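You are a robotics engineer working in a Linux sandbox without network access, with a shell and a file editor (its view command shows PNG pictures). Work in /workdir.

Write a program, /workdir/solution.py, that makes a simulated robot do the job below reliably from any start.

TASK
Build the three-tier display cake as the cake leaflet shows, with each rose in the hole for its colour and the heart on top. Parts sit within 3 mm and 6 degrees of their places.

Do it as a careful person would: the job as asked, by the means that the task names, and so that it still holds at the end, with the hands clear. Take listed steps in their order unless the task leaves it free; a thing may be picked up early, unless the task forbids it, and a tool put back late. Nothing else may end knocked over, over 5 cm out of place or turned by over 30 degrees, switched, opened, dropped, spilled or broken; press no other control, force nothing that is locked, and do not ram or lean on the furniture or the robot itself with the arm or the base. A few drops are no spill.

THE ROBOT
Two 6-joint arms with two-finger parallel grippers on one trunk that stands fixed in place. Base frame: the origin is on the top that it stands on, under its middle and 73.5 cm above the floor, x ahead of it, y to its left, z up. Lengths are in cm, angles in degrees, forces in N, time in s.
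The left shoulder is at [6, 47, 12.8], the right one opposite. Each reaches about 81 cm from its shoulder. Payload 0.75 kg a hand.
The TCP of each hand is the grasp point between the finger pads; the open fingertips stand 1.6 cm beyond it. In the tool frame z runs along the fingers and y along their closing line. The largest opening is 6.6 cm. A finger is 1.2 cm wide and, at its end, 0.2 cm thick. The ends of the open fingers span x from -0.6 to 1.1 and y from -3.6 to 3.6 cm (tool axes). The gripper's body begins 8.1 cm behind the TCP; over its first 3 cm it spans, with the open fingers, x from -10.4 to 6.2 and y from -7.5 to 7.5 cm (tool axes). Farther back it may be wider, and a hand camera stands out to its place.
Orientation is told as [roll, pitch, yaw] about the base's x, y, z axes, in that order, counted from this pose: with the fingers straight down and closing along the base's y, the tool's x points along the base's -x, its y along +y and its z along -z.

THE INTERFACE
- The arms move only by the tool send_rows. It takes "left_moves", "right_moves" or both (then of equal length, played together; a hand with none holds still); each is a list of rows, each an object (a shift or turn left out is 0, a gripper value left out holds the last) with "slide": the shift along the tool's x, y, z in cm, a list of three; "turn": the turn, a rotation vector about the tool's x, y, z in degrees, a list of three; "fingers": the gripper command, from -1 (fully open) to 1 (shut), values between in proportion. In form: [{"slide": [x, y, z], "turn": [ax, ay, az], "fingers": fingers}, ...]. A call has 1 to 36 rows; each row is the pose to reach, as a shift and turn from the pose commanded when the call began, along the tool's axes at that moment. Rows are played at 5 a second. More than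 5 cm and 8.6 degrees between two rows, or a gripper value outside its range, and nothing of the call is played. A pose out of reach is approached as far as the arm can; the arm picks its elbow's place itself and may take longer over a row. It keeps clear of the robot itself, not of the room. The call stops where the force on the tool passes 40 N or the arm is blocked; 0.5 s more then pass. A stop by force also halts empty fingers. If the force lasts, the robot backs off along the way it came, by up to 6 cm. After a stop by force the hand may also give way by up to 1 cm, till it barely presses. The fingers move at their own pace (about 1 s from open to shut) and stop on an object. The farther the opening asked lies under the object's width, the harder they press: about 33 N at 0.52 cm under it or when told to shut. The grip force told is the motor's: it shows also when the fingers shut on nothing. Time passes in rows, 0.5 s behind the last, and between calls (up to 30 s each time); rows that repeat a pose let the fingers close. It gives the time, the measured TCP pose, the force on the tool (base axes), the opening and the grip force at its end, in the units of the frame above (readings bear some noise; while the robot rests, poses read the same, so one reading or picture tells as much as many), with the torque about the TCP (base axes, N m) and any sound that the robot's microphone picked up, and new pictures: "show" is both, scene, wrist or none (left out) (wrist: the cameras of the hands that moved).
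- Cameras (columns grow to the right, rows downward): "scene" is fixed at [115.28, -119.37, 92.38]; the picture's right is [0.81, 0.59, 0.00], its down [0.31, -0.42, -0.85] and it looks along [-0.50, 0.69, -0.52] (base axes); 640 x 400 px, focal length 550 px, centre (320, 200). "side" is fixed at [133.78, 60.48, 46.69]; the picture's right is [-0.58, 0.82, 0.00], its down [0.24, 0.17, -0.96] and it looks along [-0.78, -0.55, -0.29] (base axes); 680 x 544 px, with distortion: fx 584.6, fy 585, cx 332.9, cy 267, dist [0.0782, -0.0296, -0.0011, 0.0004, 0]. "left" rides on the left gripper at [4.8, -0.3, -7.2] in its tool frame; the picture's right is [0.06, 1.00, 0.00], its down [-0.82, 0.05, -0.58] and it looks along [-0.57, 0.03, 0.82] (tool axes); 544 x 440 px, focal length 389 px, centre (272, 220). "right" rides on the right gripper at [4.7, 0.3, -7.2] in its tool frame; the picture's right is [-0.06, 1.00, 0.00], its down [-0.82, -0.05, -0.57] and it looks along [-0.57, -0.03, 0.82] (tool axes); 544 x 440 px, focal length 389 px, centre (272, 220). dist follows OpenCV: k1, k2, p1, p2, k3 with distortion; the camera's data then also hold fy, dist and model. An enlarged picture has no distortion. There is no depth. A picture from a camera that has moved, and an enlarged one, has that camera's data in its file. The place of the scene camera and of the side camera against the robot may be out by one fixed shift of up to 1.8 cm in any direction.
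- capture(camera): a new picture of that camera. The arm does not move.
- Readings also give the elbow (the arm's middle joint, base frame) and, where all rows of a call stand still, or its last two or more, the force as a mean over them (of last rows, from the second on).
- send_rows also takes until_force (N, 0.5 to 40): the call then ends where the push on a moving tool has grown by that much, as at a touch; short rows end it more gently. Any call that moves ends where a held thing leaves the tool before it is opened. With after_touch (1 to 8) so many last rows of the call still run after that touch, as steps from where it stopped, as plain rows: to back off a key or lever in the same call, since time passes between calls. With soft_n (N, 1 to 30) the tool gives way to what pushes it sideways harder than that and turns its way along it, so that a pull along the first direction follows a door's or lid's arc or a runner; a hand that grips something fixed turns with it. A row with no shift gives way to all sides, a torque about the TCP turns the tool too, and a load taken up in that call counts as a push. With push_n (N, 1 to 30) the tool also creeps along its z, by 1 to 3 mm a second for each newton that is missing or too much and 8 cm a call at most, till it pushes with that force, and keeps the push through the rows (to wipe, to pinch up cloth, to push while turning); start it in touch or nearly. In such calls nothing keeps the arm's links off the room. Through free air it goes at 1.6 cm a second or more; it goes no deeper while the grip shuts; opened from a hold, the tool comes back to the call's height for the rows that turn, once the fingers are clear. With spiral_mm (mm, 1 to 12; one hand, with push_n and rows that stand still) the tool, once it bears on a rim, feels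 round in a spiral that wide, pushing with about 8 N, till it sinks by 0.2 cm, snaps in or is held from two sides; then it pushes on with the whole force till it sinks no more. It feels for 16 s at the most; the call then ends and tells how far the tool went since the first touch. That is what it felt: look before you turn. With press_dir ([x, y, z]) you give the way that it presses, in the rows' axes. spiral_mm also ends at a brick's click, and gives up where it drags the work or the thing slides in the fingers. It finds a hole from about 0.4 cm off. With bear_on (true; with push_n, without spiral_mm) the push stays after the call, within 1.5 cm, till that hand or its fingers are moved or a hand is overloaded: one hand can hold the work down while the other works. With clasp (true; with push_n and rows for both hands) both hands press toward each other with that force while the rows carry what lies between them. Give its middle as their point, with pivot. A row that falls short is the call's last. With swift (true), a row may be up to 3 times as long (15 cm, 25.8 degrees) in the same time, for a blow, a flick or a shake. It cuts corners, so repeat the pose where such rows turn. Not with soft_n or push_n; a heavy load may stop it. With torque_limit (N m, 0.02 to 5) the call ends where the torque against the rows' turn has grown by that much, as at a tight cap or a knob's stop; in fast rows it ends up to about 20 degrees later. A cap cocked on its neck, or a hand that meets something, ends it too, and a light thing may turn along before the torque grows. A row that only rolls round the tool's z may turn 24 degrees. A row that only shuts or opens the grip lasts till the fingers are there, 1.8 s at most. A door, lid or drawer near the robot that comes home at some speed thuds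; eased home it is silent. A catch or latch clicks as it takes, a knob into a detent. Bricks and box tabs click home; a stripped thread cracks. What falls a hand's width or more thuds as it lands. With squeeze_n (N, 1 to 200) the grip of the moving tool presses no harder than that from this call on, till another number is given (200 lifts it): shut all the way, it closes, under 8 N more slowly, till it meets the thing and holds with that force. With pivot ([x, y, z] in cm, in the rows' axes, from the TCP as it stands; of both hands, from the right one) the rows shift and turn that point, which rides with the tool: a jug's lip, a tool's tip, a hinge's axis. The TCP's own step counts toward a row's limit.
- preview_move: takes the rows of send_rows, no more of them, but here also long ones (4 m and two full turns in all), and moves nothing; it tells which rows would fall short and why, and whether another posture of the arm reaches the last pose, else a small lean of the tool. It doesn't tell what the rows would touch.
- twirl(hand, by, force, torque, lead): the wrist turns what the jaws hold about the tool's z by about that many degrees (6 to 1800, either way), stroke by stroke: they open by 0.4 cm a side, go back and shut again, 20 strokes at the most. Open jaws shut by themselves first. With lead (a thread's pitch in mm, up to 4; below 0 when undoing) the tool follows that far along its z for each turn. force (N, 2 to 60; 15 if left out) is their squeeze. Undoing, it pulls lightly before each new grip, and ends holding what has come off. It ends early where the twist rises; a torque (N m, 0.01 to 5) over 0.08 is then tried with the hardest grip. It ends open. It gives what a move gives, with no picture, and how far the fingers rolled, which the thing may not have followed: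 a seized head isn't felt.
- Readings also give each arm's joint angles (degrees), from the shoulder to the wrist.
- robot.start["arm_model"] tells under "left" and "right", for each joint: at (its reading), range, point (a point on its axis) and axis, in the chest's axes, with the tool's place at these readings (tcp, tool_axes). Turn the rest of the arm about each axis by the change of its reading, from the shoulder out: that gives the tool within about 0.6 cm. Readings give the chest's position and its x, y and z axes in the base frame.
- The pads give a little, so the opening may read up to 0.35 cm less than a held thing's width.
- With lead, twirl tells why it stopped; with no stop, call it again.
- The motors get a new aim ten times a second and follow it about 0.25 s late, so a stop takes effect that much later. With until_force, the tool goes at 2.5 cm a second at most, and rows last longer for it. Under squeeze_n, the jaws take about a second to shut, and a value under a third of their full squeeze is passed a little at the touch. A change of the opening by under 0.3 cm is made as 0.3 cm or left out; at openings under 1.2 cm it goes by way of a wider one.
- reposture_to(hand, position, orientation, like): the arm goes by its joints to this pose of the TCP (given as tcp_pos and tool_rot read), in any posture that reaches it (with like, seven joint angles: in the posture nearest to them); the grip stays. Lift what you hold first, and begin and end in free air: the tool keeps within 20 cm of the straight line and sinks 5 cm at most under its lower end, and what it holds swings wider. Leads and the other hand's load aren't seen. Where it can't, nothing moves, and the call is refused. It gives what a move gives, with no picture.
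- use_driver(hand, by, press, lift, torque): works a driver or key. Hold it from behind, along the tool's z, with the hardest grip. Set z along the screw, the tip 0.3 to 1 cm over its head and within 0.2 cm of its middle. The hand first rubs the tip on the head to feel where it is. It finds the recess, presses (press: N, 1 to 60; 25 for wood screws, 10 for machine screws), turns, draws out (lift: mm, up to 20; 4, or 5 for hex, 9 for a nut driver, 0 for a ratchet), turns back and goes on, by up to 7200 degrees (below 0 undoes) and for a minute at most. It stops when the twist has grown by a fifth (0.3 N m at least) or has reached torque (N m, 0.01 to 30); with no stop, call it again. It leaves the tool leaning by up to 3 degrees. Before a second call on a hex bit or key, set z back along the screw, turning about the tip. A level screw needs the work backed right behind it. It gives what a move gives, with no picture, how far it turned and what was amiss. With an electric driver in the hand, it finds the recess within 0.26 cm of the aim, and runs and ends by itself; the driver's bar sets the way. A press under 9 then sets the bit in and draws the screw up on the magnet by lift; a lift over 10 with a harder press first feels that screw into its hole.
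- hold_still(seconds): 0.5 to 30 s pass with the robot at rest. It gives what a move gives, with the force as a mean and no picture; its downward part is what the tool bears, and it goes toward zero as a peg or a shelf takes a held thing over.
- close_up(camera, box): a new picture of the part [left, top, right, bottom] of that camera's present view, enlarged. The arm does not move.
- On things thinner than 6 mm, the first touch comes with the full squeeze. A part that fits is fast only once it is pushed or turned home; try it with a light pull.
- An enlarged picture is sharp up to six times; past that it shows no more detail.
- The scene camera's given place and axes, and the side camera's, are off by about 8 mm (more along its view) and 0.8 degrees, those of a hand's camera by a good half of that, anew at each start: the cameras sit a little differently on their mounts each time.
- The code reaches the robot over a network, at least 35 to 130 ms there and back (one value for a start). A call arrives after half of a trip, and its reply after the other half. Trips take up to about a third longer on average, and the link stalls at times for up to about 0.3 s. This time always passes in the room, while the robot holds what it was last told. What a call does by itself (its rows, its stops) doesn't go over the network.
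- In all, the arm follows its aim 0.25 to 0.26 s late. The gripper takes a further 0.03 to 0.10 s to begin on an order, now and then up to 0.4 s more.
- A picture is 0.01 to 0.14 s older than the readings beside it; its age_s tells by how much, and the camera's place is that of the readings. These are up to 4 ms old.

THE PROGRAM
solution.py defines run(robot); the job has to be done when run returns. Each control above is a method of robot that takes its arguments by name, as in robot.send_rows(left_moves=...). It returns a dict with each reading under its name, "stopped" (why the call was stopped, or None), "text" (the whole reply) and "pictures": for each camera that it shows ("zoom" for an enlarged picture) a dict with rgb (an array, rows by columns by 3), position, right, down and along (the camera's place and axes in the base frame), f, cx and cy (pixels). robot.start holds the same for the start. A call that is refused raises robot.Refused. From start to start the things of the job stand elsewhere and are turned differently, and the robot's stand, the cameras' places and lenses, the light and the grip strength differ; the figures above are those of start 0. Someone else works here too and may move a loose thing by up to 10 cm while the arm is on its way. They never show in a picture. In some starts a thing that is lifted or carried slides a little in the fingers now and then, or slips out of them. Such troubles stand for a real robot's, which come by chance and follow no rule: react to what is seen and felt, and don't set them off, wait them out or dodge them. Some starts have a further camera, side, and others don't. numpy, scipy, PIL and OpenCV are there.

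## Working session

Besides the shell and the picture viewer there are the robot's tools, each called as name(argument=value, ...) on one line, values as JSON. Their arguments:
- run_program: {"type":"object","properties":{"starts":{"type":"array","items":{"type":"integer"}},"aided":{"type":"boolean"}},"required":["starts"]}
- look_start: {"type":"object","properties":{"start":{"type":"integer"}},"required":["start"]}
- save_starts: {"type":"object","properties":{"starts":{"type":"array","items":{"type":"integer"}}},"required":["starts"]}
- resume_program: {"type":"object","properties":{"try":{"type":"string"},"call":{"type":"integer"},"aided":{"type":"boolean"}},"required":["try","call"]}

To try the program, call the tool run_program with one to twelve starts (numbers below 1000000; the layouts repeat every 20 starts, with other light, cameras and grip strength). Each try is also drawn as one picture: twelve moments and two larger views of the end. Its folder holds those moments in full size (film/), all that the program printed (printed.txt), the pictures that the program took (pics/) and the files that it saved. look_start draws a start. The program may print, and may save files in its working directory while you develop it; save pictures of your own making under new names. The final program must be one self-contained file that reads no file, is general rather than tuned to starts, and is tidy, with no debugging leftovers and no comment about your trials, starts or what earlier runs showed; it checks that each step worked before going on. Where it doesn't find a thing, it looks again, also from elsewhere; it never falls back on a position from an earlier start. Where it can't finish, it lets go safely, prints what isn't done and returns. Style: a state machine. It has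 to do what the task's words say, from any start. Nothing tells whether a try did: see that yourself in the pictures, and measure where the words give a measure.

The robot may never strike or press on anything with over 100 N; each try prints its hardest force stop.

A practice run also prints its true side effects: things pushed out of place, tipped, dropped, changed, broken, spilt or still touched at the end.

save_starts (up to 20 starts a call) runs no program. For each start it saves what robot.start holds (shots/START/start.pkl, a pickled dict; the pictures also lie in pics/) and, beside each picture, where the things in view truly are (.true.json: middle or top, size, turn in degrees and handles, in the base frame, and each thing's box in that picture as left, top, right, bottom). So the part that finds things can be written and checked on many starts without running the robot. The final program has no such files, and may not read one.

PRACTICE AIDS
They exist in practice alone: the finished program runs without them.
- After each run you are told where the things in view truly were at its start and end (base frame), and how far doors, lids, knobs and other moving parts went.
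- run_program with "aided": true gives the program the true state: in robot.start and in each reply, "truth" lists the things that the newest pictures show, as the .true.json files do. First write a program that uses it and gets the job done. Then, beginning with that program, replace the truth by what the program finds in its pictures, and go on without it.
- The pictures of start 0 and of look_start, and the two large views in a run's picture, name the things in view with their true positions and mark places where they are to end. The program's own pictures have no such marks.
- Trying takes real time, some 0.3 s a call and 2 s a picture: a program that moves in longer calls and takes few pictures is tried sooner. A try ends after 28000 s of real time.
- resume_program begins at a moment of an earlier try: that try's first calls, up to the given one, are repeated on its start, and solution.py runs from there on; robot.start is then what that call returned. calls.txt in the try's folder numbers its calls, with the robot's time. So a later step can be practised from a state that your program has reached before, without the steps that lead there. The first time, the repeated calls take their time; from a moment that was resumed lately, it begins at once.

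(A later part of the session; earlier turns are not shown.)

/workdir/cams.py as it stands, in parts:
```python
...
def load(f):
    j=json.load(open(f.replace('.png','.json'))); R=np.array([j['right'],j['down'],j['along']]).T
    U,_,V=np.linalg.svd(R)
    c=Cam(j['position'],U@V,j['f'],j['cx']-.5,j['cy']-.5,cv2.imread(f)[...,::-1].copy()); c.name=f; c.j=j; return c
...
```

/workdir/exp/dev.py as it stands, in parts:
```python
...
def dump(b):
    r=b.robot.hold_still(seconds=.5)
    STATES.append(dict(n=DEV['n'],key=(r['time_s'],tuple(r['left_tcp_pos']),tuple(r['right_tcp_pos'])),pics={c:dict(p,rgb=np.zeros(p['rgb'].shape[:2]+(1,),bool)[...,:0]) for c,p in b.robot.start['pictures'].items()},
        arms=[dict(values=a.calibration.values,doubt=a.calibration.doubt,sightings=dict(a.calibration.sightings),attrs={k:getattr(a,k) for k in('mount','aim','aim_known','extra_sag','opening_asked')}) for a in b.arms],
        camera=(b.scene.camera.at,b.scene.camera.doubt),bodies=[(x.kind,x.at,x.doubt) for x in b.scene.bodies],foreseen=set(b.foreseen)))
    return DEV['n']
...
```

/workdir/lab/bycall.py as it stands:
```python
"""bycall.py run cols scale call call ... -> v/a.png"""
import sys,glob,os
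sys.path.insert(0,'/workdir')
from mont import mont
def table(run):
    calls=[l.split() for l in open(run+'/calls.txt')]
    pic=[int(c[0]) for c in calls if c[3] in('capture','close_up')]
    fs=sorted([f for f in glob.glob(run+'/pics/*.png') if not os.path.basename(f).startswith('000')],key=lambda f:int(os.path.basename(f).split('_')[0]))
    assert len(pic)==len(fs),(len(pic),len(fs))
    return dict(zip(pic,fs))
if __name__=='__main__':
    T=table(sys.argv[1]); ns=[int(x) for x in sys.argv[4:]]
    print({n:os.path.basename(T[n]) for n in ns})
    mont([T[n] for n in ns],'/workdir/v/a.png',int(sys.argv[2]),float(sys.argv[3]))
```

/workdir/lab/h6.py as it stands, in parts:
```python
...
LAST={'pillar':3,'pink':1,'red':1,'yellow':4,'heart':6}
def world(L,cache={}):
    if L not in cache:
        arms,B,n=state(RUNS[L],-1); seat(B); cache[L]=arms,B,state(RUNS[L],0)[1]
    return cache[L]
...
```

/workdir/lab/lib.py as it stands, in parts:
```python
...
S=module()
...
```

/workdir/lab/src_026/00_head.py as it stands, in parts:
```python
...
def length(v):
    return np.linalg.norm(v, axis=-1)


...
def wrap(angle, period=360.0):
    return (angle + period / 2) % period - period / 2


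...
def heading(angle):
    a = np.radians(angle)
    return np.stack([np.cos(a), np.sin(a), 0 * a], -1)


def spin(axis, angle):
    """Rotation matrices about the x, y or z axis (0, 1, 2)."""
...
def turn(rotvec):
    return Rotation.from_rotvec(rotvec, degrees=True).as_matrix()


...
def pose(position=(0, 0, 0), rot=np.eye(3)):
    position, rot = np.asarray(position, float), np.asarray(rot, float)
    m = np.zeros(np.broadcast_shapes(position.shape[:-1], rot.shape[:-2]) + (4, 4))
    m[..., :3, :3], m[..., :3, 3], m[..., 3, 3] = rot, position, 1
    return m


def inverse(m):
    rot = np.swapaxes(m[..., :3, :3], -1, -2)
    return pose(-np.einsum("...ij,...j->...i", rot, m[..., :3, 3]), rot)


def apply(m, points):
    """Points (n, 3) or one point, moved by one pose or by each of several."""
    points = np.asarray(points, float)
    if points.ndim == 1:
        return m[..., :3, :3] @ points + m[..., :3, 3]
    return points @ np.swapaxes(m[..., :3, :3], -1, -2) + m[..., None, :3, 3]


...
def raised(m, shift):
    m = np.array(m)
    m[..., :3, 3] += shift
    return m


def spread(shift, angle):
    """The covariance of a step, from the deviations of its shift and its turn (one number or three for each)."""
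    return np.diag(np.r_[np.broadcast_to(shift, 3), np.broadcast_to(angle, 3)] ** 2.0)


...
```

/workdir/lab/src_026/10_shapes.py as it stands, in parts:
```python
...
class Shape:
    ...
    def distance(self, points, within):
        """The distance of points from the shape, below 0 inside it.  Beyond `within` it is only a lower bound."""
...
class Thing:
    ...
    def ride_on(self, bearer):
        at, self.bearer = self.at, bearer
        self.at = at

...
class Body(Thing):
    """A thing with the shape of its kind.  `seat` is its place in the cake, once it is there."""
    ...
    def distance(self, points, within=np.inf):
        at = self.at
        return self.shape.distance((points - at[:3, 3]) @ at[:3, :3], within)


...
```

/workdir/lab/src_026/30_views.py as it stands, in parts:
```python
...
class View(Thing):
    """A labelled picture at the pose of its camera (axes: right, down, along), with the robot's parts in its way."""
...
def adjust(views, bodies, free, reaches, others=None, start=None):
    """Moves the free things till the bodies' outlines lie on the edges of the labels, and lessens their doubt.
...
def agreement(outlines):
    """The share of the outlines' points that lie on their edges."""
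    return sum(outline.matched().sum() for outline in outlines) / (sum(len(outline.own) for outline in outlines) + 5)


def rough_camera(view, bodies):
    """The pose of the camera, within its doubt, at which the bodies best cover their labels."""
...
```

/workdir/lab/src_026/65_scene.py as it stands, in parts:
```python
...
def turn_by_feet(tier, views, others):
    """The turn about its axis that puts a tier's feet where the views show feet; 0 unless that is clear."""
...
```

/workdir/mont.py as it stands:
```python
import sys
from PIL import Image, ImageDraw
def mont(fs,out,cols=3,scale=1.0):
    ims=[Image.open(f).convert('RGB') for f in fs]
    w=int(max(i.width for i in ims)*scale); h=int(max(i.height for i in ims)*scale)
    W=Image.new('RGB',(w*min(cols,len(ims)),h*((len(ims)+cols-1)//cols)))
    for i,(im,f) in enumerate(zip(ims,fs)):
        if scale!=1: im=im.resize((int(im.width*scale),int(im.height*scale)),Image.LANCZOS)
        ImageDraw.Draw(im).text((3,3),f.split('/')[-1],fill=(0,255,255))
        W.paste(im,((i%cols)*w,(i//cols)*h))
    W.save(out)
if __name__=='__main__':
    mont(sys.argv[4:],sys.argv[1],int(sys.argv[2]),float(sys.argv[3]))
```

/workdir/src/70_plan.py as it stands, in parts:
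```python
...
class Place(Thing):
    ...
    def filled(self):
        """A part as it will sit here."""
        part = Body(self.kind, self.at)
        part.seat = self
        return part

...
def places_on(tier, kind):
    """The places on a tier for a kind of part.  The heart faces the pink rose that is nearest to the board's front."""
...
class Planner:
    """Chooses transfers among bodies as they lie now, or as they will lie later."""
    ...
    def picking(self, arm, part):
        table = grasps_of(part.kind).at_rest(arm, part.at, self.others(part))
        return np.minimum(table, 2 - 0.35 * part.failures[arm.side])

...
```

```bash
cd /workdir && cat src/20_kit.py | cut -c1-170 | head -75; cat exp/dev.py
```

```text
# ---------------------------------------------------------------------------------------------- the kit
# Every part has its origin at its lowest point as it stands in the cake, and its z axis upward.

BOARD_TOP = 1.2
RACKS = [  # x, y, half width, half length, top, radius of the bores, their offsets along y
    (-6.5, -27.5, 1.5, 7.8, 3.2, 0.61, (-6, 0, 6)),
    (-0.5, -27.5, 1.5, 7.8, 3.2, 0.61, (-6, 0, 6)),
    (6, -27.5, 1.2, 7.8, 3, 0.37, (-6, 0, 6)),
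    (12.5, -27.5, 1.2, 7.8, 3, 0.37, (-6, 0, 6)),
    (7.5, 27.5, 1.2, 7.8, 3, 0.37, (-6, 0, 6)),
    (14, 27.5, 1.4, 1.4, 3.2, 0.37, (0,))]
MAT_X, MAT_Y = (-9.94, 20.72), (-37.2, 37.2)
TIER_TOP = {"bottom": 5.8, "middle": 5.1, "top": 4.5}
KNOB_TOP = {"middle": 7.3, "top": 6.7}
HOLES = {  # the holes in a tier for each kind of part
    "bottom": {"pillar": three(4.6, 180), "red": three(7.6, 180), "pink": three(7.6, 0)},
    "middle": {"pillar": three(2.9, 180), "yellow": three(4.4, 0)},
    "top": {}}
RINGS = {"pillar": (0.8, SOCKET), "red": (0.78, RED_RING), "pink": (0.78, PINK_RING), "yellow": (0.78, YELLOW_RING)}


def board_shape():
    rim = np.array([-0.7, 0.7])
    blocks = [(box(MAT_X + rim, MAT_Y + rim, (0, BOARD_TOP - 0.01)), OTHER),
              (box(MAT_X, MAT_Y, (BOARD_TOP - 0.01, BOARD_TOP)), MAT)]
    bores = []
    for x, y, wide, long, top, radius, offsets in RACKS:
        blocks.append((box((x - wide, x + wide), (y - long, y + long), (BOARD_TOP, top)), RACK))
        bores += [disc(x, y + offset, top, radius, BORE) for offset in offsets]
    return Shape(bores, blocks)


def leaflet_shape():
    sheet = [(x + d, y, z) for x, z in ((0, 0), (-13.54, 27.01)) for d in (0, -0.3) for y in (-21, 21)]
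    return Shape(blocks=[(sheet, LEAFLET), (box((-19.16, 0), (-21, 21), (0, 0.1)), LEAFLET)])


def tier_shape(name, icing, plate, plate_top, ribbon_top, below=None):
    top, under = TIER_TOP[name], 0.8 if below else 0
    profiles = [(0, 0, [
        (under, 0, PLATE), (under, plate - (0.25 if below else 0), PLATE), (plate_top - 0.1, plate, PLATE),
        (plate_top, plate, PLATE), (plate_top, icing + 0.28, TRIM), (plate_top + 0.3, icing + 0.28, TRIM),
        (plate_top + 0.45, icing + 0.02, TRIM), (ribbon_top, icing + 0.02, ICING), (top - 0.34, icing, ICING),
        (top - 0.1, icing - 0.1, ICING), (top, icing - 0.34, ICING), (top, 0, None)])]
    drums = [(0, 0, under, plate_top + 0.3, plate), (0, 0, plate_top, top, icing)]
    for kind, holes in HOLES[name].items():
        profiles += [disc(x, y, top, *RINGS[kind]) for x, y, _ in holes]
    if below:
        knob = KNOB_TOP[name]
        profiles += [(0, 0, [(top, 0.87, KNOB), (knob, 0.87, KNOB), (knob, 0, None)]), disc(0, 0, knob, 0.32, BORE)]
        profiles += [(x, y, [(0, 0, FOOT), (0, 0.88, FOOT), (under, 0.95, None)]) for x, y, _ in HOLES[below]["pillar"]]
        drums += [(0, 0, top, knob, 0.87)] + [(x, y, 0, under, 0.95) for x, y, _ in HOLES[below]["pillar"]]
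    return Shape(profiles, drums=drums)


def pillar_shape():
    return Shape([(0, 0, [
        (0, 0, SPIGOT), (0, 0.42, SPIGOT), (0.32, 0.56, SPIGOT), (1.8, 0.56, PILLAR), (1.8, 0.99, PILLAR),
        (2.06, 0.99, PILLAR), (2.43, 0.76, PILLAR), (5.26, 0.7, PILLAR), (5.47, 0.99, PILLAR), (5.8, 0.99, PILLAR),
        (5.8, 0.56, CAP), (6.11, 0.56, CAP), (6.5, 0.31, CAP), (6.5, 0, None)])],
        drums=[(0, 0, 0, 6.5, 0.55), (0, 0, 1.8, 5.75, 0.97)])


def rose_shape(colour):
    return Shape([(0, 0, [
        (0, 0, STEM), (0, 0.06, STEM), (0.46, 0.28, STEM), (1.67, 0.28, STEM), (1.67, 0.63, STEM),
        (1.96, 1.04, colour), (2.35, 1.25, colour), (3.05, 1.34, colour), (3.43, 0.95, colour), (3.69, 0.4, colour),
        (3.69, 0, None)])], drums=[(0, 0, 0, 1.7, 0.3), (0, 0, 1.65, 3.7, 0.75), (0, 0, 2.0, 3.35, 1.3)])


def heart_shape():
    lobe = (1.1, 4.98, 0) + 1.14 * heading(np.arange(-25, 151, 25))
    half = [(-0.1, 2.47), (0.1, 2.47), (1.53, 3.73), *lobe[:, :2]]
    pin = [(0, 0, PIN), (0, 0.12, PIN), (0.4, 0.28, PIN), (1.76, 0.28, PIN), (1.76, 0.71, PIN), (2.06, 0.71, PIN),

# ======================= development hook (not part of the final program)
import pickle, time, traceback, glob, os, sys
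np.set_printoptions(precision=2,suppress=True,linewidth=220)
LOG=[]; LOOKS=[]; STATES=[]; DEV=dict(n=0,t=0,truth=None)
class Recorder:
    def __init__(s,robot): s.robot=robot; s.start=robot.start; s.Refused=robot.Refused; s.keep('start',{},robot.start)
    def keep(s,name,k,r):
        d={a:b for a,b in r.items() if a not in('pictures','text','arm_model')}
        d['pictures']={c:{a:b for a,b in p.items() if a!='rgb'} for c,p in r.get('pictures',{}).items()}
        d.update(call=name,args=k,n=DEV['n'],cpu=time.process_time(),wall=time.time()); LOG.append(d); DEV['t']=r.get('time_s',DEV['t'])
        for p in r.get('pictures',{}).values(): p['n']=DEV['n']
        if r.get('pictures') and r.get('truth'): DEV['truth']=r['truth']
        if r.get('stopped'): print('   STOP',DEV['n'],r['stopped'])
        if 'sound' in r: print('   SOUND',DEV['n'],r['sound'])
    def __getattr__(s,name):
        def f(**k):
            DEV['n']+=1; r=getattr(s.robot,name)(**k); s.keep(name,k,r); return r
        return f
_vinit=View.__init__
def vinit(s,picture,*a,**k): _vinit(s,picture,*a,**k); s.n=picture.get('n')
View.__init__=vinit
TK={'bottom tier':'bottom','middle tier':'middle','top tier':'top','pillar':'pillar','red rose':'red','pink rose':'pink','yellow rose':'yellow'}
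def snapshot(scene,views,tag):
    for v in views:
        LOOKS.append(dict(n=v.n,tag=tag,at=v.at,f=v.f,centre=v.centre,cam=v.arm.side if v.arm else 'zoom',fit=getattr(v,'fit',None),riders=v.riders,
            clouds=[np.column_stack([c.centres,c.radii]) for c in v.obstacles if c.kind=='arm'],fingers=[(b.kind,b.at) for b in v.obstacles if b.kind!='arm'],
            bodies=[(b.kind,b.at,id(b),'seat' if b.seat else 'held' if b.bearer else '') for b in scene.bodies],missing=scene.missing(),truth=DEV['truth']))
_look=Scene.look
def look(s,arms,*a,**k):
    b=DEV['b']; p=b.part; at0=p.at if p else None; off0=p.offset if p else None; h0=[x.calibration.links(x.q)[2] for x in arms]
    V=_look(s,arms,*a,**k); snapshot(s,V,DEV['state']); txt='   look %s'%[v.n for v in V]
    for x,v,h in zip(arms,V,h0): g=gap(h,x.hand.at); txt+=' %s fit %.2f hand %.2f/%.1f'%(x.side[0],v.fit,length(g[:3]),length(g[3:]))
    if p in s.bodies and DEV['state'] not in('survey','verify'):
        ag=agreement([o.seek(3) for o in outlines_of(V,[p],s.bodies)]); g=gap(at0,p.at); txt+=' | part a %.2f d%s %.0f'%(ag,g[:3],length(g[3:]))
        if b.target and b.arm.held: txt+=' | to target %s tilt %.1f'%(p.at[:3,3]-b.target.middle,angle_between(p.axis,b.target.at[:3,2]))+(' yaw %.1f'%gap(b.target.at,p.at)[5] if p.kind in SYMMETRY else '')
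        elif DEV['state']=='withdraw' and b.place: txt+=' | to place %s tilt %.1f'%(p.at[:3,3]-b.place.middle,angle_between(p.axis,b.place.at[:3,2]))
        if b.arm.held and DEV['state']=='lift': g=gap(inverse(b.transfer.tool),p.offset,PAD); txt+=' | in hand %s w %.2f'%(g,b.arm.opening)
    print(txt); return V
Scene.look=look
_refit=Scene.refit
def refit(s,body,views,*a):
    at=body.at; t=time.process_time(); f0=s.fit_of([body],views)[0]; _refit(s,body,views,*a); g=gap(at,body.at,body.middle)
    if length(g)>1e-6:
        print('   REFIT',body.kind,'d %.2f %.0f fit %.2f -> %.2f cpu %.1f'%(length(g[:3]),length(g[3:]),f0,s.fit_of([body],views)[0],time.process_time()-t),[v.n for v in views])
        if DEV['state'] in('approach','withdraw') and LOOKS and LOOKS[-1]['n']==views[-1].n: del LOOKS[-len(views):]; snapshot(s,views,DEV['state'])
Scene.refit=refit
if LIMIT.get('noroses'): LEAFLET_STEPS[:]=[s for s in LEAFLET_STEPS if s[1][0] not in ROSES]
MOVES=[]; _follow=Arm.follow
def follow(a,path,pace=1.,in_touch=False):
    q0=a.q.copy(); _follow(a,path,pace,in_touch); g=gap(a.tool_at(path[-1]),a.hand.at)
    MOVES.append(dict(n=DEV['n'],side=a.side,q0=q0,end=np.array(path[-1]),q=a.q.copy(),aim=a.aim.copy(),extra=a.extra_sag.copy(),held=a.held and a.held.kind,state=DEV['state'],off=g))
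    if length(g[:3])>.8: print('   MISSED',DEV['n'],g,'q',a.q,'err',a.q-path[-1],'extra',a.extra_sag)
Arm.follow=follow
def dump(b):
    r=b.robot.hold_still(seconds=.5)
    STATES.append(dict(n=DEV['n'],key=(r['time_s'],tuple(r['left_tcp_pos']),tuple(r['right_tcp_pos'])),pics={c:dict(p,rgb=np.zeros(p['rgb'].shape[:2]+(1,),bool)[...,:0]) for c,p in b.robot.start['pictures'].items()},
        arms=[dict(values=a.calibration.values,doubt=a.calibration.doubt,sightings=dict(a.calibration.sightings),attrs={k:getattr(a,k) for k in('mount','aim','aim_known','extra_sag','opening_asked')}) for a in b.arms],
        camera=(b.scene.camera.at,b.scene.camera.doubt),bodies=[(x.kind,x.at,x.doubt) for x in b.scene.bodies],foreseen=set(b.foreseen)))
    return DEV['n']
def restore(robot):
    r=robot.start; key=(r['time_s'],tuple(r['left_tcp_pos']),tuple(r['right_tcp_pos'])); best=(1e9,None)
    for f in glob.glob('/workdir/runs/*/states.pkl'):
        for s in pickle.load(open(f,'rb')):
            d=abs(s['key'][0]-key[0])*.01+length(np.subtract(s['key'][1],key[1]))+length(np.subtract(s['key'][2],key[2]))
            if d<best[0]: best=d,s,f
    s=best[1]; print('resumed from',best[2],s['n'],round(best[0],2)); robot.start=dict(r,pictures=s['pics']); b=Builder(robot); DEV['n']=0
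    for a,d in zip(b.arms,s['arms']):
        a.calibration.take(d['values']); a.calibration.doubt=d['doubt']; a.calibration.sightings=d['sightings']; a.__dict__.update(d['attrs']); a.note(r)
    b.scene.camera.at,b.scene.camera.doubt=s['camera']; b.scene.bodies=[Body(*x) for x in s['bodies']]; b.scene.board=b.scene.bodies[0]; b.foreseen=s['foreseen']
    return b
def save():
    for name,x in(('log',LOG),('looks',LOOKS),('states',STATES),('moves',MOVES)): pickle.dump(x,open(name+'.pkl','wb'))
class Enough(BaseException): pass
def wrap_state(name):
    f=getattr(Builder,name)
    @functools.wraps(f)
    def g(b):
        DEV['state']=name; extra=''
        if time.time()-LOG[0]['wall']>LIMIT['wall']: print('WALL LIMIT'); raise Enough
        if name=='choose' and not any(a.held for a in b.arms) and not b.scene.lost_at:
            extra=' RESUME %d'%dump(b)
            if sum(bool(x.seat) for x in b.scene.bodies)>=LIMIT['seated'] or b.visits['approach']>=LIMIT['transfers']: raise Enough
        if name=='approach':
            T=b.part.at@b.transfer.tool; extra=' %s %s axis %s tool z %s y %s -> %s safety %.2f w %.1f'%(b.part.kind,b.part.middle,b.part.axis,T[:3,2],T[:3,1],b.place.middle,b.transfer.safety,b.transfer.width)
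        print('[%d t%d cpu%d] %s%s'%(DEV['n'],DEV['t'],time.process_time(),name,extra),flush=True); return f(b)
    setattr(Builder,name,g)
for name,f in list(Builder.__dict__.items()):
    if name in STATE_NAMES: wrap_state(name)
def run(robot):
    robot=Recorder(robot); out=sys.stdout; sys.stdout=open('trace.txt','w',buffering=1)
    try:
        if robot.start['time_s']>1: b=DEV['b']=restore(robot); b.run(b.choose)
        else: b=DEV['b']=Builder(robot); b.run(b.prepare)
    except Enough:
        if 'after' in globals():
            try: after(b)
            except BaseException: traceback.print_exc(file=sys.stdout)
    except Exception: traceback.print_exc(file=sys.stdout); traceback.print_exc(file=out)
    save(); sys.stdout.close(); sys.stdout=out
    import resource
    print('seated',sum(bool(x.seat) for x in b.scene.bodies),'visits',{k:b.visits[k] for k in('survey','approach','recover')},'calls',DEV['n'],'cpu',round(time.process_time()),'MB',resource.getrusage(0).ru_maxrss//1024)
```

```bash
cd /workdir/lab && head -12 see.py | cut -c1-200; cat > k1.py <<'E'
from see import *
import json
from bycall import table
run='/workdir/runs/030_start349'; T=table(run)
def V(n):
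    p=json.load(open(T[n][:-3]+'json')); p['rgb']=cv2.imread(T[n])[...,::-1].copy(); return S.View(p)
bot=S.Body('bottom',S.pose([42.5,2.5,1.2],S.spin(2,0)))
B=[bot]
for k in('pillar','pink'):
    for p in S.places_on(bot,k): b=p.filled(); b.ride_on(bot); B.append(b)
mid=S.places_on(bot,'middle')[0].filled(); B.append(mid); M0=mid.at.copy()
for k in('pillar','yellow'):
    for p in S.places_on(mid,k): b=p.filled(); b.ride_on(mid); B.append(b)
T0=S.places_on(mid,'top')[0].at.copy()
r=V(581); z=V(582)
for v in(r,z):
    v.doubt=S.spread(1.5,4 if v is r else 1); s=S.rough_camera(v,B); o=S.adjust([v],B,[v],(30,20,12,7,4,3),start=[s]); print(S.agreement(o))
dz=z.at@S.inverse(V(582).at); R=r.at
top=S.Body('top',S.raised(T0,2.5*S.UP)); B.append(top)
for n in(581,589,594,598,603,607,615,619,624):
    r=V(n); r.at=R; z=V(n+1); z.at=dz@z.at
    mid.doubt=S.spread(.5,8); top.doubt=S.spread(1,[3,3,20]); o=S.adjust([r,z],B,[mid,top],(20,12,7,4,3))
    a=S.turn_by_feet(top,[r,z],B)
    if a: top.at=top.at@S.pose(rot=S.spin(2,S.wrap(a,120))); top.doubt=S.spread(.1,[1,1,5]); o=S.adjust([r,z],B,[top],(6,4,3))
    print(n,'%.2f'%S.agreement(o),'mid',S.gap(M0,mid.at),'top',S.gap(T0,top.at),'leftcam',V(n-1).eye)
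E
python3 k1.py
```

```text
# usage: see.py run n1 n2 ... [k=zoom] [cols=] [net=1] [raw=1]
from lib import *
def files(run):
    L=pickle.load(open(run+'/log.pkl','rb')); fs=[f for f in sorted(glob.glob(run+'/pics/*.png'),key=lambda f:int(os.path.basename(f).split('_')[0])) if not os.path.basename(f).startswith('000')]
    ns=[(d['n'],c) for d in L if d['n']>0 for c in d['pictures']]
    fs=fs[len(fs)-len(ns):] if len(fs)>len(ns) else fs
    assert all(f.endswith(c+'.png') for f,(n,c) in zip(fs,ns)),(len(fs),len(ns))
    return {n:f for f,(n,c) in zip(fs,ns)}
def view_of(k,f):
    v=load(f); v.at=k['at']; v.riders=k['riders']; v.obstacles=[S.Cloud(c) for c in k['clouds']]+[S.Body(*x) for x in k['fingers']]
    B=[S.Body(x[0],x[1]) for x in k['bodies']]
    for b,x in zip(B,k['bodies']): b.key,b.state=x[2],x[3]
0.68614352259188
0.49087740761810733
581 0.63 mid [-0.01 -0.01 -0.   -0.04  0.07 -0.01] top [-0.25 -0.    2.3   0.43  0.07 43.6 ] leftcam [33.68  3.5  29.91]
589 0.61 mid [ 0.15 -0.22  0.2   2.43  0.13 -2.55] top [-0.07  0.06  0.93  0.89  0.51  1.72] leftcam [36.74  9.31 28.53]
594 0.59 mid [ 0.29 -0.37  0.4   4.12  1.4  -2.63] top [ 0.23 -0.5   1.2   1.55 -0.1  -0.65] leftcam [37.16  8.8  28.83]
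598 0.58 mid [ 0.49 -0.4   0.52  5.48  1.75 -4.64] top [ 0.46 -0.89  1.31  3.07  1.3  -1.66] leftcam [37.64  8.24 29.3 ]
603 0.61 mid [  1.19   0.64  -0.04  -0.53  -0.41 -17.32] top [ 0.63 -1.17  1.47  3.62  3.15 -2.01] leftcam [38.28  8.07 29.68]
607 0.60 mid [  1.19   0.63  -0.04  -0.63  -0.41 -17.34] top [  1.05   0.68   2.28  -0.42  -0.1  -14.44] leftcam [40.01 11.51 29.71]
615 0.62 mid [  1.19   0.62  -0.04  -0.72  -0.36 -17.25] top [  1.16   0.79   1.02   0.54  -0.93 -16.8 ] leftcam [40.05 11.58 28.43]
619 0.61 mid [  1.18   0.62  -0.03  -0.57   0.02 -16.94] top [  1.32   0.71   0.21   0.37  -1.32 -15.81] leftcam [40.11 11.49 27.51]
624 0.65 mid [  1.21   0.64  -0.05  -0.49  -0.26 -17.02] top [  1.18   0.74  -0.03  -0.27  -0.56 -16.69] leftcam [38.71 14.51 30.4 ]
```

```bash
cd /workdir/lab && cat > k2.py <<'E'
"""k2.py run x y yaw_bottom(truth) : measures the top tier's placing in a final run"""
from see import *
import json
from bycall import table
run='/workdir/runs/'+sys.argv[1]; T=table(run); x,y,yaw=map(float,sys.argv[2:5])
def V(n):
    p=json.load(open(T[n][:-3]+'json')); p['rgb']=cv2.imread(T[n])[...,::-1].copy(); return S.View(p)
tri=[n for n in T if n-1 in T and n+1 in T and T[n].endswith('right.png') and T[n-1].endswith('left.png') and T[n+1].endswith('zoom.png')]
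print(tri)
lo,hi=int(sys.argv[5]),int(sys.argv[6]); tri=[n for n in tri if lo<=n<=hi]
bot=S.Body('bottom',S.pose([x,y,1.2],S.spin(2,yaw-90)))
B=[bot]
for k in('pillar','pink','red'):
    for p in S.places_on(bot,k): b=p.filled(); b.ride_on(bot); B.append(b)
mid=S.places_on(bot,'middle')[0].filled(); B.append(mid); M0=mid.at.copy()
for k in('pillar','yellow'):
    for p in S.places_on(mid,k): b=p.filled(); b.ride_on(mid); B.append(b)
T0=S.places_on(mid,'top')[0].at.copy()
r=V(tri[0]); z=V(tri[0]+1); z0=z.at
for v in(r,z):
    v.doubt=S.spread(1.5,4 if v is r else 1); s=S.rough_camera(v,B); o=S.adjust([v],B,[v],(30,20,12,7,4,3),start=[s]); print(S.agreement(o))
dz=z.at@S.inverse(z0); R=r.at
top=S.Body('top',S.raised(T0,2.5*S.UP)); B.append(top)
for n in tri:
    r=V(n); r.at=R; z=V(n+1); z.at=dz@z.at
    mid.doubt=S.spread(.5,8); top.doubt=S.spread(1,[3,3,20]); o=S.adjust([r,z],B,[mid,top],(20,12,7,4,3))
    a=S.turn_by_feet(top,[r,z],B)
    if a: top.at=top.at@S.pose(rot=S.spin(2,S.wrap(a,120))); top.doubt=S.spread(.1,[1,1,5]); o=S.adjust([r,z],B,[top],(6,4,3))
    print(n,'%.2f'%S.agreement(o),'mid',S.gap(M0,mid.at),'top',S.gap(T0,top.at))
E
python3 k2.py 030_start354 47.5 2.5 90 690 775; awk '$1>690 && $1<790' ../runs/030_start354/calls.txt | awk '{printf "%s:%s ", $1,substr($4,1,2)}' | fold -w 220
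```

```text
[431, 438, 442, 447, 696, 702, 711, 717, 722, 735, 744, 750, 755, 767, 771, 776, 796, 803, 807, 811, 816]
0.699756403640946
0.03349428115086503
696 0.37 mid [ 0.01  0.03  0.    0.18 -0.08 -0.02] top [-0.33  1.48  2.11  4.45 -1.42  3.37]
702 0.37 mid [-0.    0.   -0.01  0.   -0.02  0.06] top [-0.23  1.4   0.96  3.54 -0.84 -1.16]
711 0.37 mid [-0.   -0.02 -0.01 -0.1   0.01  0.07] top [-0.2   1.3   1.13  2.39 -0.78  8.07]
717 0.34 mid [-0.18  1.07 -0.38  1.27  1.01  2.25] top [ 0.03  1.03  0.54  1.6  -3.14  9.73]
722 0.31 mid [-0.08  1.17 -0.34  1.77 -0.81  1.83] top [-0.8  -0.3   0.72  0.51  0.29 28.07]
735 0.35 mid [-0.22  1.11 -0.38  1.4   0.72  2.16] top [-0.35  1.08  0.38  2.11  1.   -0.53]
744 0.35 mid [-0.21  1.09 -0.33  1.58  0.35  2.2 ] top [-0.13  1.17  0.88  3.47 -1.13 -1.73]
750 0.34 mid [-0.22  1.05 -0.38  0.78  0.55  2.27] top [ 0.03  1.14  0.65  2.83 -1.89 -0.73]
755 0.32 mid [-0.08  1.18 -0.35  1.57 -0.89  1.67] top [-0.75 -0.13  1.29  0.19 -0.05 -9.17]
767 0.35 mid [-0.17  1.12 -0.36  1.57 -0.04  2.17] top [-0.09  1.25  0.94  3.47 -1.17  4.5 ]
771 0.34 mid [-0.16  1.09 -0.38  1.71 -0.03  2.06] top [-0.02  1.19 -0.12  2.96 -1.46  0.48]
691:cl 692:se 693:se 694:se 695:ca 696:ca 697:cl 698:se 699:se 700:se 701:ca 702:ca 703:cl 704:se 705:se 706:se 707:se 708:se 709:se 710:ca 711:ca 712:cl 713:se 714:se 715:se 716:ca 717:ca 718:cl 719:se 720:se 721:ca 722
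:ca 723:cl 724:se 725:se 726:se 727:se 728:se 729:se 730:se 731:se 732:se 733:se 734:ca 735:ca 736:cl 737:se 738:se 739:se 740:se 741:se 742:se 743:ca 744:ca 745:cl 746:se 747:se 748:se 749:ca 750:ca 751:cl 752:se 753:se
 754:ca 755:ca 756:cl 757:se 758:se 759:se 760:se 761:se 762:se 763:se 764:se 765:se 766:ca 767:ca 768:cl 769:se 770:ca 771:ca 772:cl 773:se 774:se 775:ca 776:ca 777:cl 778:se 779:se 780:ca 781:cl 782:se 783:ca 784:cl 78
5:se 786:se 787:se 788:se 789:ca 
```

```bash
cd /workdir/lab && python3 - <<'E'
s=open('k2.py').read()
s=s.replace("r=V(tri[0]); z=V(tri[0]+1); z0=z.at\n","""r=V(tri[0]); z=V(tri[0]+1); z0=z.at
zs=[n for n in T if T[n].endswith('zoom.png')]; v=V(zs[2]); a0=v.at; v.doubt=S.spread(1.5,1); S.adjust([v],[bot],[v],(30,20,12,7,4,3),start=[S.rough_camera(v,[bot])]); z.at=v.at@S.inverse(a0)@z.at
""").replace("s=S.rough_camera(v,B);","s=S.rough_camera(v,B) if v is r else v.at;")
open('k2.py','w').write(s)
E
python3 k2.py 030_start354 47.5 2.5 90 690 780; cd ..; python3 lab/bycall.py runs/030_start354 3 1 696 711 717 722 750 755
```

```text
[431, 438, 442, 447, 696, 702, 711, 717, 722, 735, 744, 750, 755, 767, 771, 776, 796, 803, 807, 811, 816]
0.699756403640946
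0.4922680966059647
696 0.64 mid [ 0.03  0.03  0.    0.2  -0.21 -0.16] top [-0.31 -0.01  2.05  0.75  0.27 -1.77]
702 0.64 mid [ 0.02  0.03 -0.01  0.2  -0.18 -0.04] top [-0.08  0.09  1.04  1.    0.35 -1.14]
711 0.63 mid [ 0.02  0.03 -0.01  0.23 -0.19 -0.09] top [-0.05  0.04  1.2   0.69  0.44 -0.33]
717 0.63 mid [ 0.03  0.03 -0.02  0.4   0.16 -0.32] top [ 0.18 -0.29  0.64 -0.62 -1.82 -1.58]
722 0.64 mid [ 0.03  0.02 -0.01  0.28  0.06 -0.11] top [ 0.08 -0.21  2.3  -0.04  0.11  0.49]
735 0.64 mid [ 0.03  0.03 -0.01  0.41  0.05 -0.13] top [-0.05  0.01  0.56  1.35  0.37 -1.02]
744 0.65 mid [ 0.02  0.03 -0.02  0.43  0.05 -0.17] top [ 0.02 -0.15  0.97  0.88 -0.04 -1.38]
750 0.65 mid [ 0.02  0.02 -0.03  0.04 -0.16  0.06] top [ 0.17 -0.18  0.73  0.18 -0.48 -0.46]
755 0.64 mid [ 0.02  0.02 -0.02  0.21  0.07  0.1 ] top [ 0.06 -0.2   2.71 -0.78 -0.17  1.13]
767 0.65 mid [ 0.02  0.02 -0.02  0.23  0.08 -0.09] top [ 0.08 -0.03  1.04  1.24 -0.09 -0.14]
771 0.65 mid [ 0.01  0.02 -0.02  0.38  0.35 -0.16] top [ 0.17 -0.02  0.04  1.01 -0.62 -0.87]
776 0.71 mid [ 0.03  0.03 -0.03  0.4   0.01 -0.42] top [ 0.07  0.01  0.    0.68 -0.29 -1.22]
{696: '744_right.png', 711: '760_right.png', 717: '766_right.png', 722: '771_right.png', 750: '799_right.png', 755: '805_right.png'}
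```

View /workdir/v/a.png

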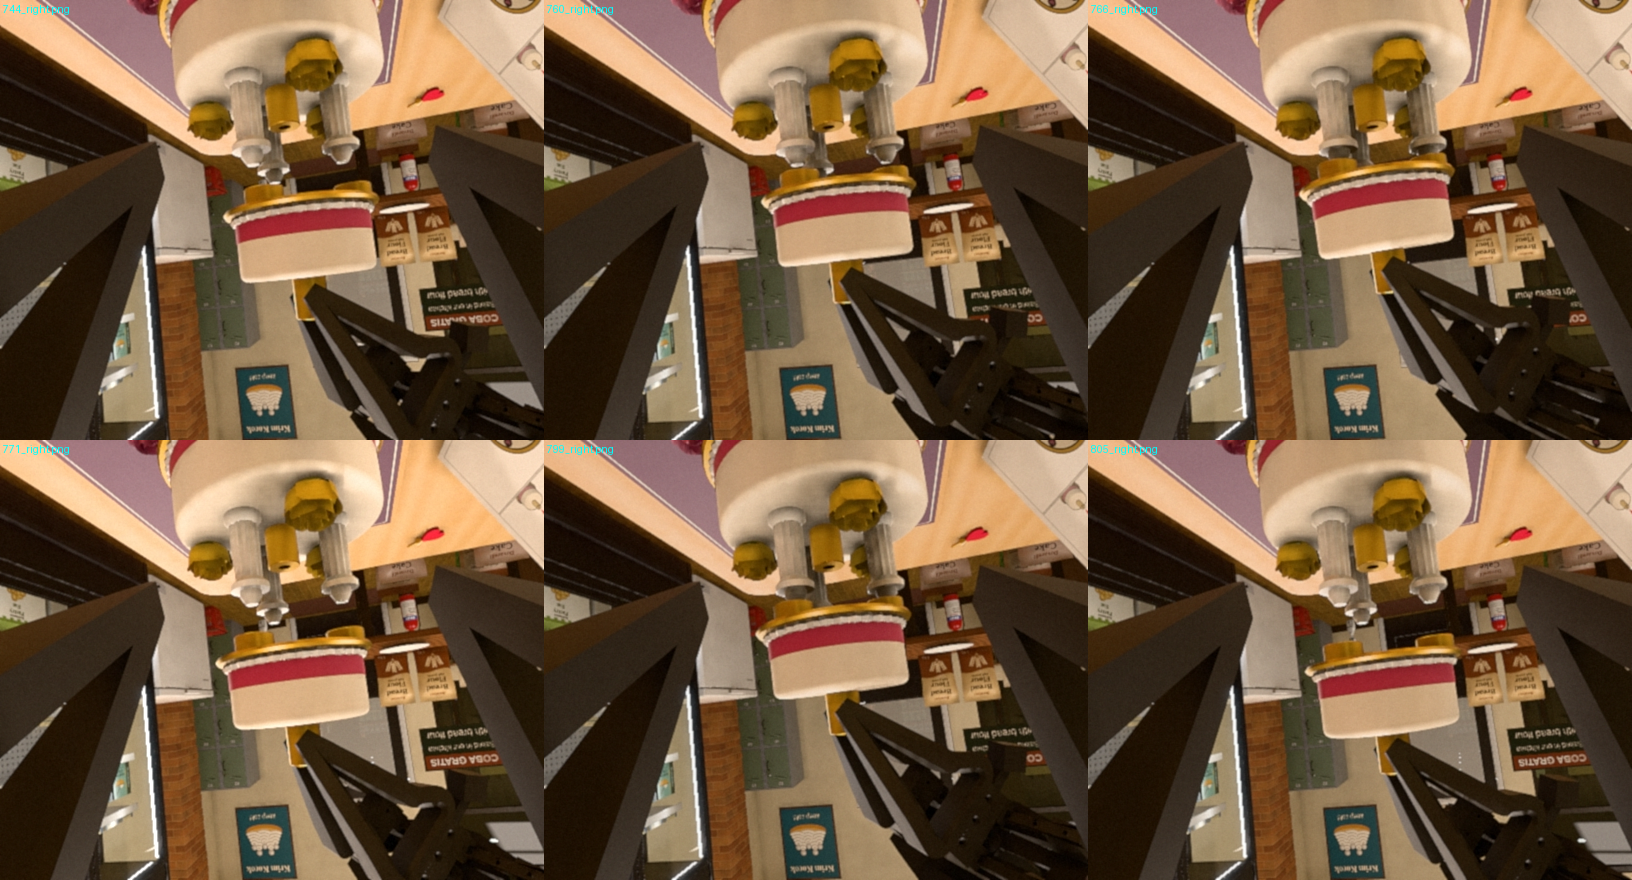

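```bash
cd /workdir/lab && cat > k3.py <<'E'
from see import *
out={}; turn={}
for run in sorted(glob.glob('/workdir/runs/02[3-9]_*')):
    if not os.path.exists(run+'/looks.pkl'): continue
    K=pickle.load(open(run+'/looks.pkl','rb')); K=[k for k in K if k['cam']=='zoom']; ref=None
    for k in K:
        held=[x for x in k['bodies'] if x[3]=='held']
        if not held or k['tag'] not in('watch','align','insert'): ref=None; continue
        tiers=[x for x in k['bodies'] if x[0]=='bottom' or x[0] in('middle','top') and x[3]=='seat']; t=max(tiers,key=lambda x:x[1][2,3]); h=held[0]
        if S.length((h[1]-t[1])[:2,3])>9: continue
        if k['tag']=='watch': ref=t[1],S.apply(S.inverse(t[1]),h[1][:3,3]-[0,0,2.5]),h[1]; first=True; continue
        if ref is None: continue
        d=S.length(S.apply(t[1],ref[1])-S.apply(ref[0],ref[1])); out.setdefault((t[0],k['tag']),[]).append((d,run[-12:],k['n']))
        if first: first=False; g=S.gap(ref[2],h[1]); turn.setdefault(h[0] if h[0] not in S.ROSES else 'rose',[]).append((S.length(g[3:]),S.length(g[:2])))
for key,v in out.items():
    d=np.array([x[0] for x in v]); print(key,len(d),np.percentile(d,[50,90,99,100]),[(round(a,2),b,c) for a,b,c in sorted(v)[-2:]])
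for key,v in turn.items():
    v=np.array(v); print(key,len(v),'turn',np.percentile(v[:,0],[50,75,90,97,100]),'shift',np.percentile(v[:,1],[50,90,100]))
E
python3 k3.py; cat h6.py
```

```text
from p2 import *
def seat(B):
    for tier,kinds in S.LEAFLET_STEPS:
        T={b.kind:b for b in B if b.kind=='bottom' or b.kind in S.TIER_TOP and b.seat}
        for k in kinds:
            for p in S.places_on(T[tier],k):
                b=min((b for b in B if b.kind==k),key=lambda b:S.length(b.at[:3,3]-p.middle)); b.seat=p; b.at=p.at; b.step=S.LEAFLET_STEPS.index((tier,kinds))
LAST={'pillar':3,'pink':1,'red':1,'yellow':4,'heart':6}
def world(L,cache={}):
    if L not in cache:
        arms,B,n=state(RUNS[L],-1); seat(B); cache[L]=arms,B,state(RUNS[L],0)[1]
    return cache[L]
if __name__=='__main__':
  rng=np.random.default_rng(int(sys.argv[1])); T0=time.time(); res=[]; cnt=collections.Counter() if 'collections' in dir() else S.collections.Counter()
  while time.time()-T0<float(sys.argv[2]):
    L=int(rng.integers(20)); arms,BF,B0=world(L)
    c=[b for b in B0 if b.kind in S.SMALL_PARTS]; h0=c[rng.integers(len(c))]; kind=h0.kind; step=rng.integers(LAST[kind]+1)
    B=[b for b in BF if getattr(b,'step',-1)<step]; h=S.Body(kind,h0.at)
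    rest=S.pose(S.LYING[kind][1]*S.UP,S.spin(1,S.LYING[kind][0]))@S.pose(-h.shape.middle)@S.pose(rot=S.spin(2,180*rng.integers(2)))
    for tries in range(30):
        p=h0.middle*[1,1,0]+rng.uniform(4,9)*S.heading(rng.uniform(0,360)); ang=rng.uniform(0,360)
        for z in(0,1.2):
            h.at=S.pose(p+z*S.UP,S.spin(2,ang))@rest
            d=min(b.distance(S.apply(h.at,h.shape.corners),3).min() for b in B)
            if d>-.45: break
        if d>-.45 and (z==0 or d<0.2) and min(b.distance(S.apply(h.at,h.shape.corners),3).min() for b in B[1:])>0 and B[0].distance(S.apply(h.at,h.shape.corners)+.5*S.UP,3).min()>0 and p[0]<74: break
    else: continue
    P=S.Planner(arms,B[0],B+[h,S.Table]); a=sorted(arms,key=lambda a:S.length(a.shoulder-p))
    pk=P.picking(a[0],h).max(); pk=pk if pk>.3 else max(pk,P.picking(a[1],h).max())
    cnt[kind]+=1
    if pk<.3: res.append((L,step,kind,h.at,pk))
  pickle.dump((cnt,res),open('/tmp/h6_%s.pkl'%sys.argv[1],'wb'))Traceback (most recent call last):
  File "/workdir/lab/k3.py", line 9, in <module>
    tiers=[x for x in k['bodies'] if x[0]=='bottom' or x[0] in('middle','top') and x[3]=='seat']; t=max(tiers,key=lambda x:x[1][2,3]); h=held[0]
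                                                                                                    ~~~^^^^^^^^^^^^^^^^^^^^^^^^^^^^^^
ValueError: max() iterable argument is empty
```

```bash
cd /workdir/lab && sed -i "s/; t=max(tiers,key=lambda x:x\[1\]\[2,3\]); h=held\[0\]/\n        if not tiers: continue\n        t=max(tiers,key=lambda x:x[1][2,3]); h=held[0]/" k3.py && python3 k3.py
```

```text
('bottom', 'align') 434 [0.01 0.02 0.04 0.07] [(np.float64(0.05), '023_start227', 177), (np.float64(0.07), '028_start323', 401)]
('bottom', 'insert') 586 [0.01 0.03 0.06 0.11] [(np.float64(0.11), '023_start221', 107), (np.float64(0.11), '025_start240', 209)]
('middle', 'align') 306 [0.01 0.03 0.11 0.12] [(np.float64(0.12), '029_start330', 383), (np.float64(0.12), '029_start330', 409)]
('middle', 'insert') 387 [0.03 0.08 0.16 0.23] [(np.float64(0.19), '024_start230', 658), (np.float64(0.23), '028_start323', 523)]
('top', 'align') 43 [0.01 0.02 0.06 0.06] [(np.float64(0.05), '028_start319', 784), (np.float64(0.06), '025_start240', 716)]
('top', 'insert') 76 [0.04 0.12 0.17 0.17] [(np.float64(0.17), '028_start319', 794), (np.float64(0.17), '023_start222', 791)]
pillar 218 turn [1.04 1.53 2.   2.31 3.64] shift [0.17 0.34 0.58]
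rose 297 turn [1.45 1.97 2.49 3.41 6.62] shift [0.18 0.35 0.62]
middle 36 turn [0.9  1.23 1.47 1.79 1.86] shift [0.23 0.4  0.48]
top 36 turn [ 1.25  1.98  3.5  11.87 39.6 ] shift [0.29 0.52 0.62]
heart 38 turn [1.31 1.87 2.45 2.86 3.57] shift [0.17 0.35 0.57]
```

```bash
cd /workdir/lab && cat p2.py | head -20 && cat > k4.py <<'E'
"""random tumbled poses near the racks: k4.py seed seconds kinds"""
from h6 import *
rng=np.random.default_rng(int(sys.argv[1])); T0=time.time(); res=[]; cnt=S.collections.Counter()
COM={'pillar':3.6,'heart':4.3,**dict.fromkeys(S.ROSES,2.6)}
def dropped(h,R,p,B):
    lo,hi=-1,8
    for _ in range(8):
        z=(lo+hi)/2; at=S.pose([p[0],p[1],z],R)@S.pose(-COM[h.kind]*S.UP); pts=S.apply(at,PTS[h.kind])
        if min(B[0].distance(pts,1).min(),pts[:,2].min())>0: hi=z
        else: lo=z
    return hi,S.pose([p[0],p[1],hi],R)@S.pose(-COM[h.kind]*S.UP)
PTS={k:np.vstack([S.SHAPES[k].corners,np.linspace([0,0,0],[0,0,S.SHAPES[k].corners[:,2].max()],14)]) for k in COM}
PTS['pillar']=np.vstack([PTS['pillar']]+[.72*S.heading(np.arange(0,360,45))+z*S.UP for z in np.arange(2.5,5.3,.4)])
while time.time()-T0<float(sys.argv[2]):
    L=int(rng.integers(20)); arms,BF,B0=world(L); kind=rng.choice(sys.argv[3:]); step=rng.integers(LAST[kind]+1)
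    B=[b for b in BF if getattr(b,'step',-1)<step]; h=S.Body(kind,S.pose())
    x,y,w,l,*_=S.RACKS[rng.integers(4) if kind=='pillar' else rng.integers(4,6) if kind=='heart' else rng.integers(6)]
    p=S.apply(B[0].at,[x+rng.uniform(-w-2.5,w+2.5),y+rng.uniform(-l-2.5,l+2.5),0]); R=S.Rotation.random(random_state=rng.integers(1<<30)).as_matrix()
    z,at=dropped(h,R,p,B)
    for i in range(int(rng.choice([25,60,150]))):
        R2=S.Rotation.from_rotvec(rng.normal(0,.12,3)).as_matrix()@R; p2=p+rng.normal(0,.15,3); z2,at2=dropped(h,R2,p2,B)
        if z2<z: z,at,R,p=z2,at2,R2,p2
    h.at=at
    if min(b.distance(S.apply(at,h.shape.corners),3).min() for b in B[1:])<0: continue
    P=S.Planner(arms,B[0],B+[h,S.Table]); a=sorted(arms,key=lambda a:S.length(a.shoulder-p))
    pk=P.picking(a[0],h).max(); cnt[kind]+=1; res.append((L,step,kind,h.at,pk))
pickle.dump(res,open('/tmp/k4_%s.pkl'%sys.argv[1],'wb'))
for k in cnt: v=np.array([r[4] for r in res if r[2]==k]); print(k,len(v),'none',(v<.02).sum(),'weak',(v<.3).sum())
E
(python3 k4.py 1 400 red yellow > /tmp/o1 2>&1 &  python3 k4.py 2 400 pillar heart > /tmp/o2 2>&1; wait); cat /tmp/o1 /tmp/o2
```

```text
from h1 import *
def play(r,only=None):
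    arms,B,n=state(r,0)
    for i in range(1,n):
        if len(B)>=21: break
        arms,B,n=state(r,i)
        if i>1: break
    out=[]; t0=time.time()
    for i,(tier,kinds) in enumerate(S.LEAFLET_STEPS):
        T={b.kind:b for b in B if b.kind=='bottom' or b.kind in S.TIER_TOP and b.seat}
        if tier not in T: break
        places=[p for k in kinds for p in S.places_on(T[tier],k)]; n=0; ahead=True
        while places and n<14:
            parts=[b for b in B if b.kind in kinds and not b.seat]; n+=1
            if not parts: out.append('[missing]'); B+=[p.filled() for p in places]; break
            P=S.Planner(arms,B[0],B+[S.Table]); t=ahead and P.foresee(S.LEAFLET_STEPS[i:],T); ahead=bool(t); t=t or P.choose(parts,places)
            if t is None: out.append('[NONE %s %s]'%([(b.kind,b.middle.round().tolist(),b.axis.round(1).tolist()) for b in parts],[p.middle.round().tolist() for p in places])); break
            gr,tau=[(g,x) for g in S.GRIPS[t.part.kind] for x in g.tilts][t.grasp[0]]
            out.append('%s%s%s%s%d:%.1f'%('!%d'%i*ahead,'' if t.place.final else '*R' if t.place.sunk else '*L',t.part.kind[:3],t.arm.side[0].upper(),tau,t.safety)+('/%d'%gr.lean)*bool(gr.lean))
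            t.part.at=t.place.at
yellow 2158 none 101 weak 181
red 2256 none 101 weak 189
pillar 2141 none 26 weak 164
heart 2265 none 2 weak 18
```

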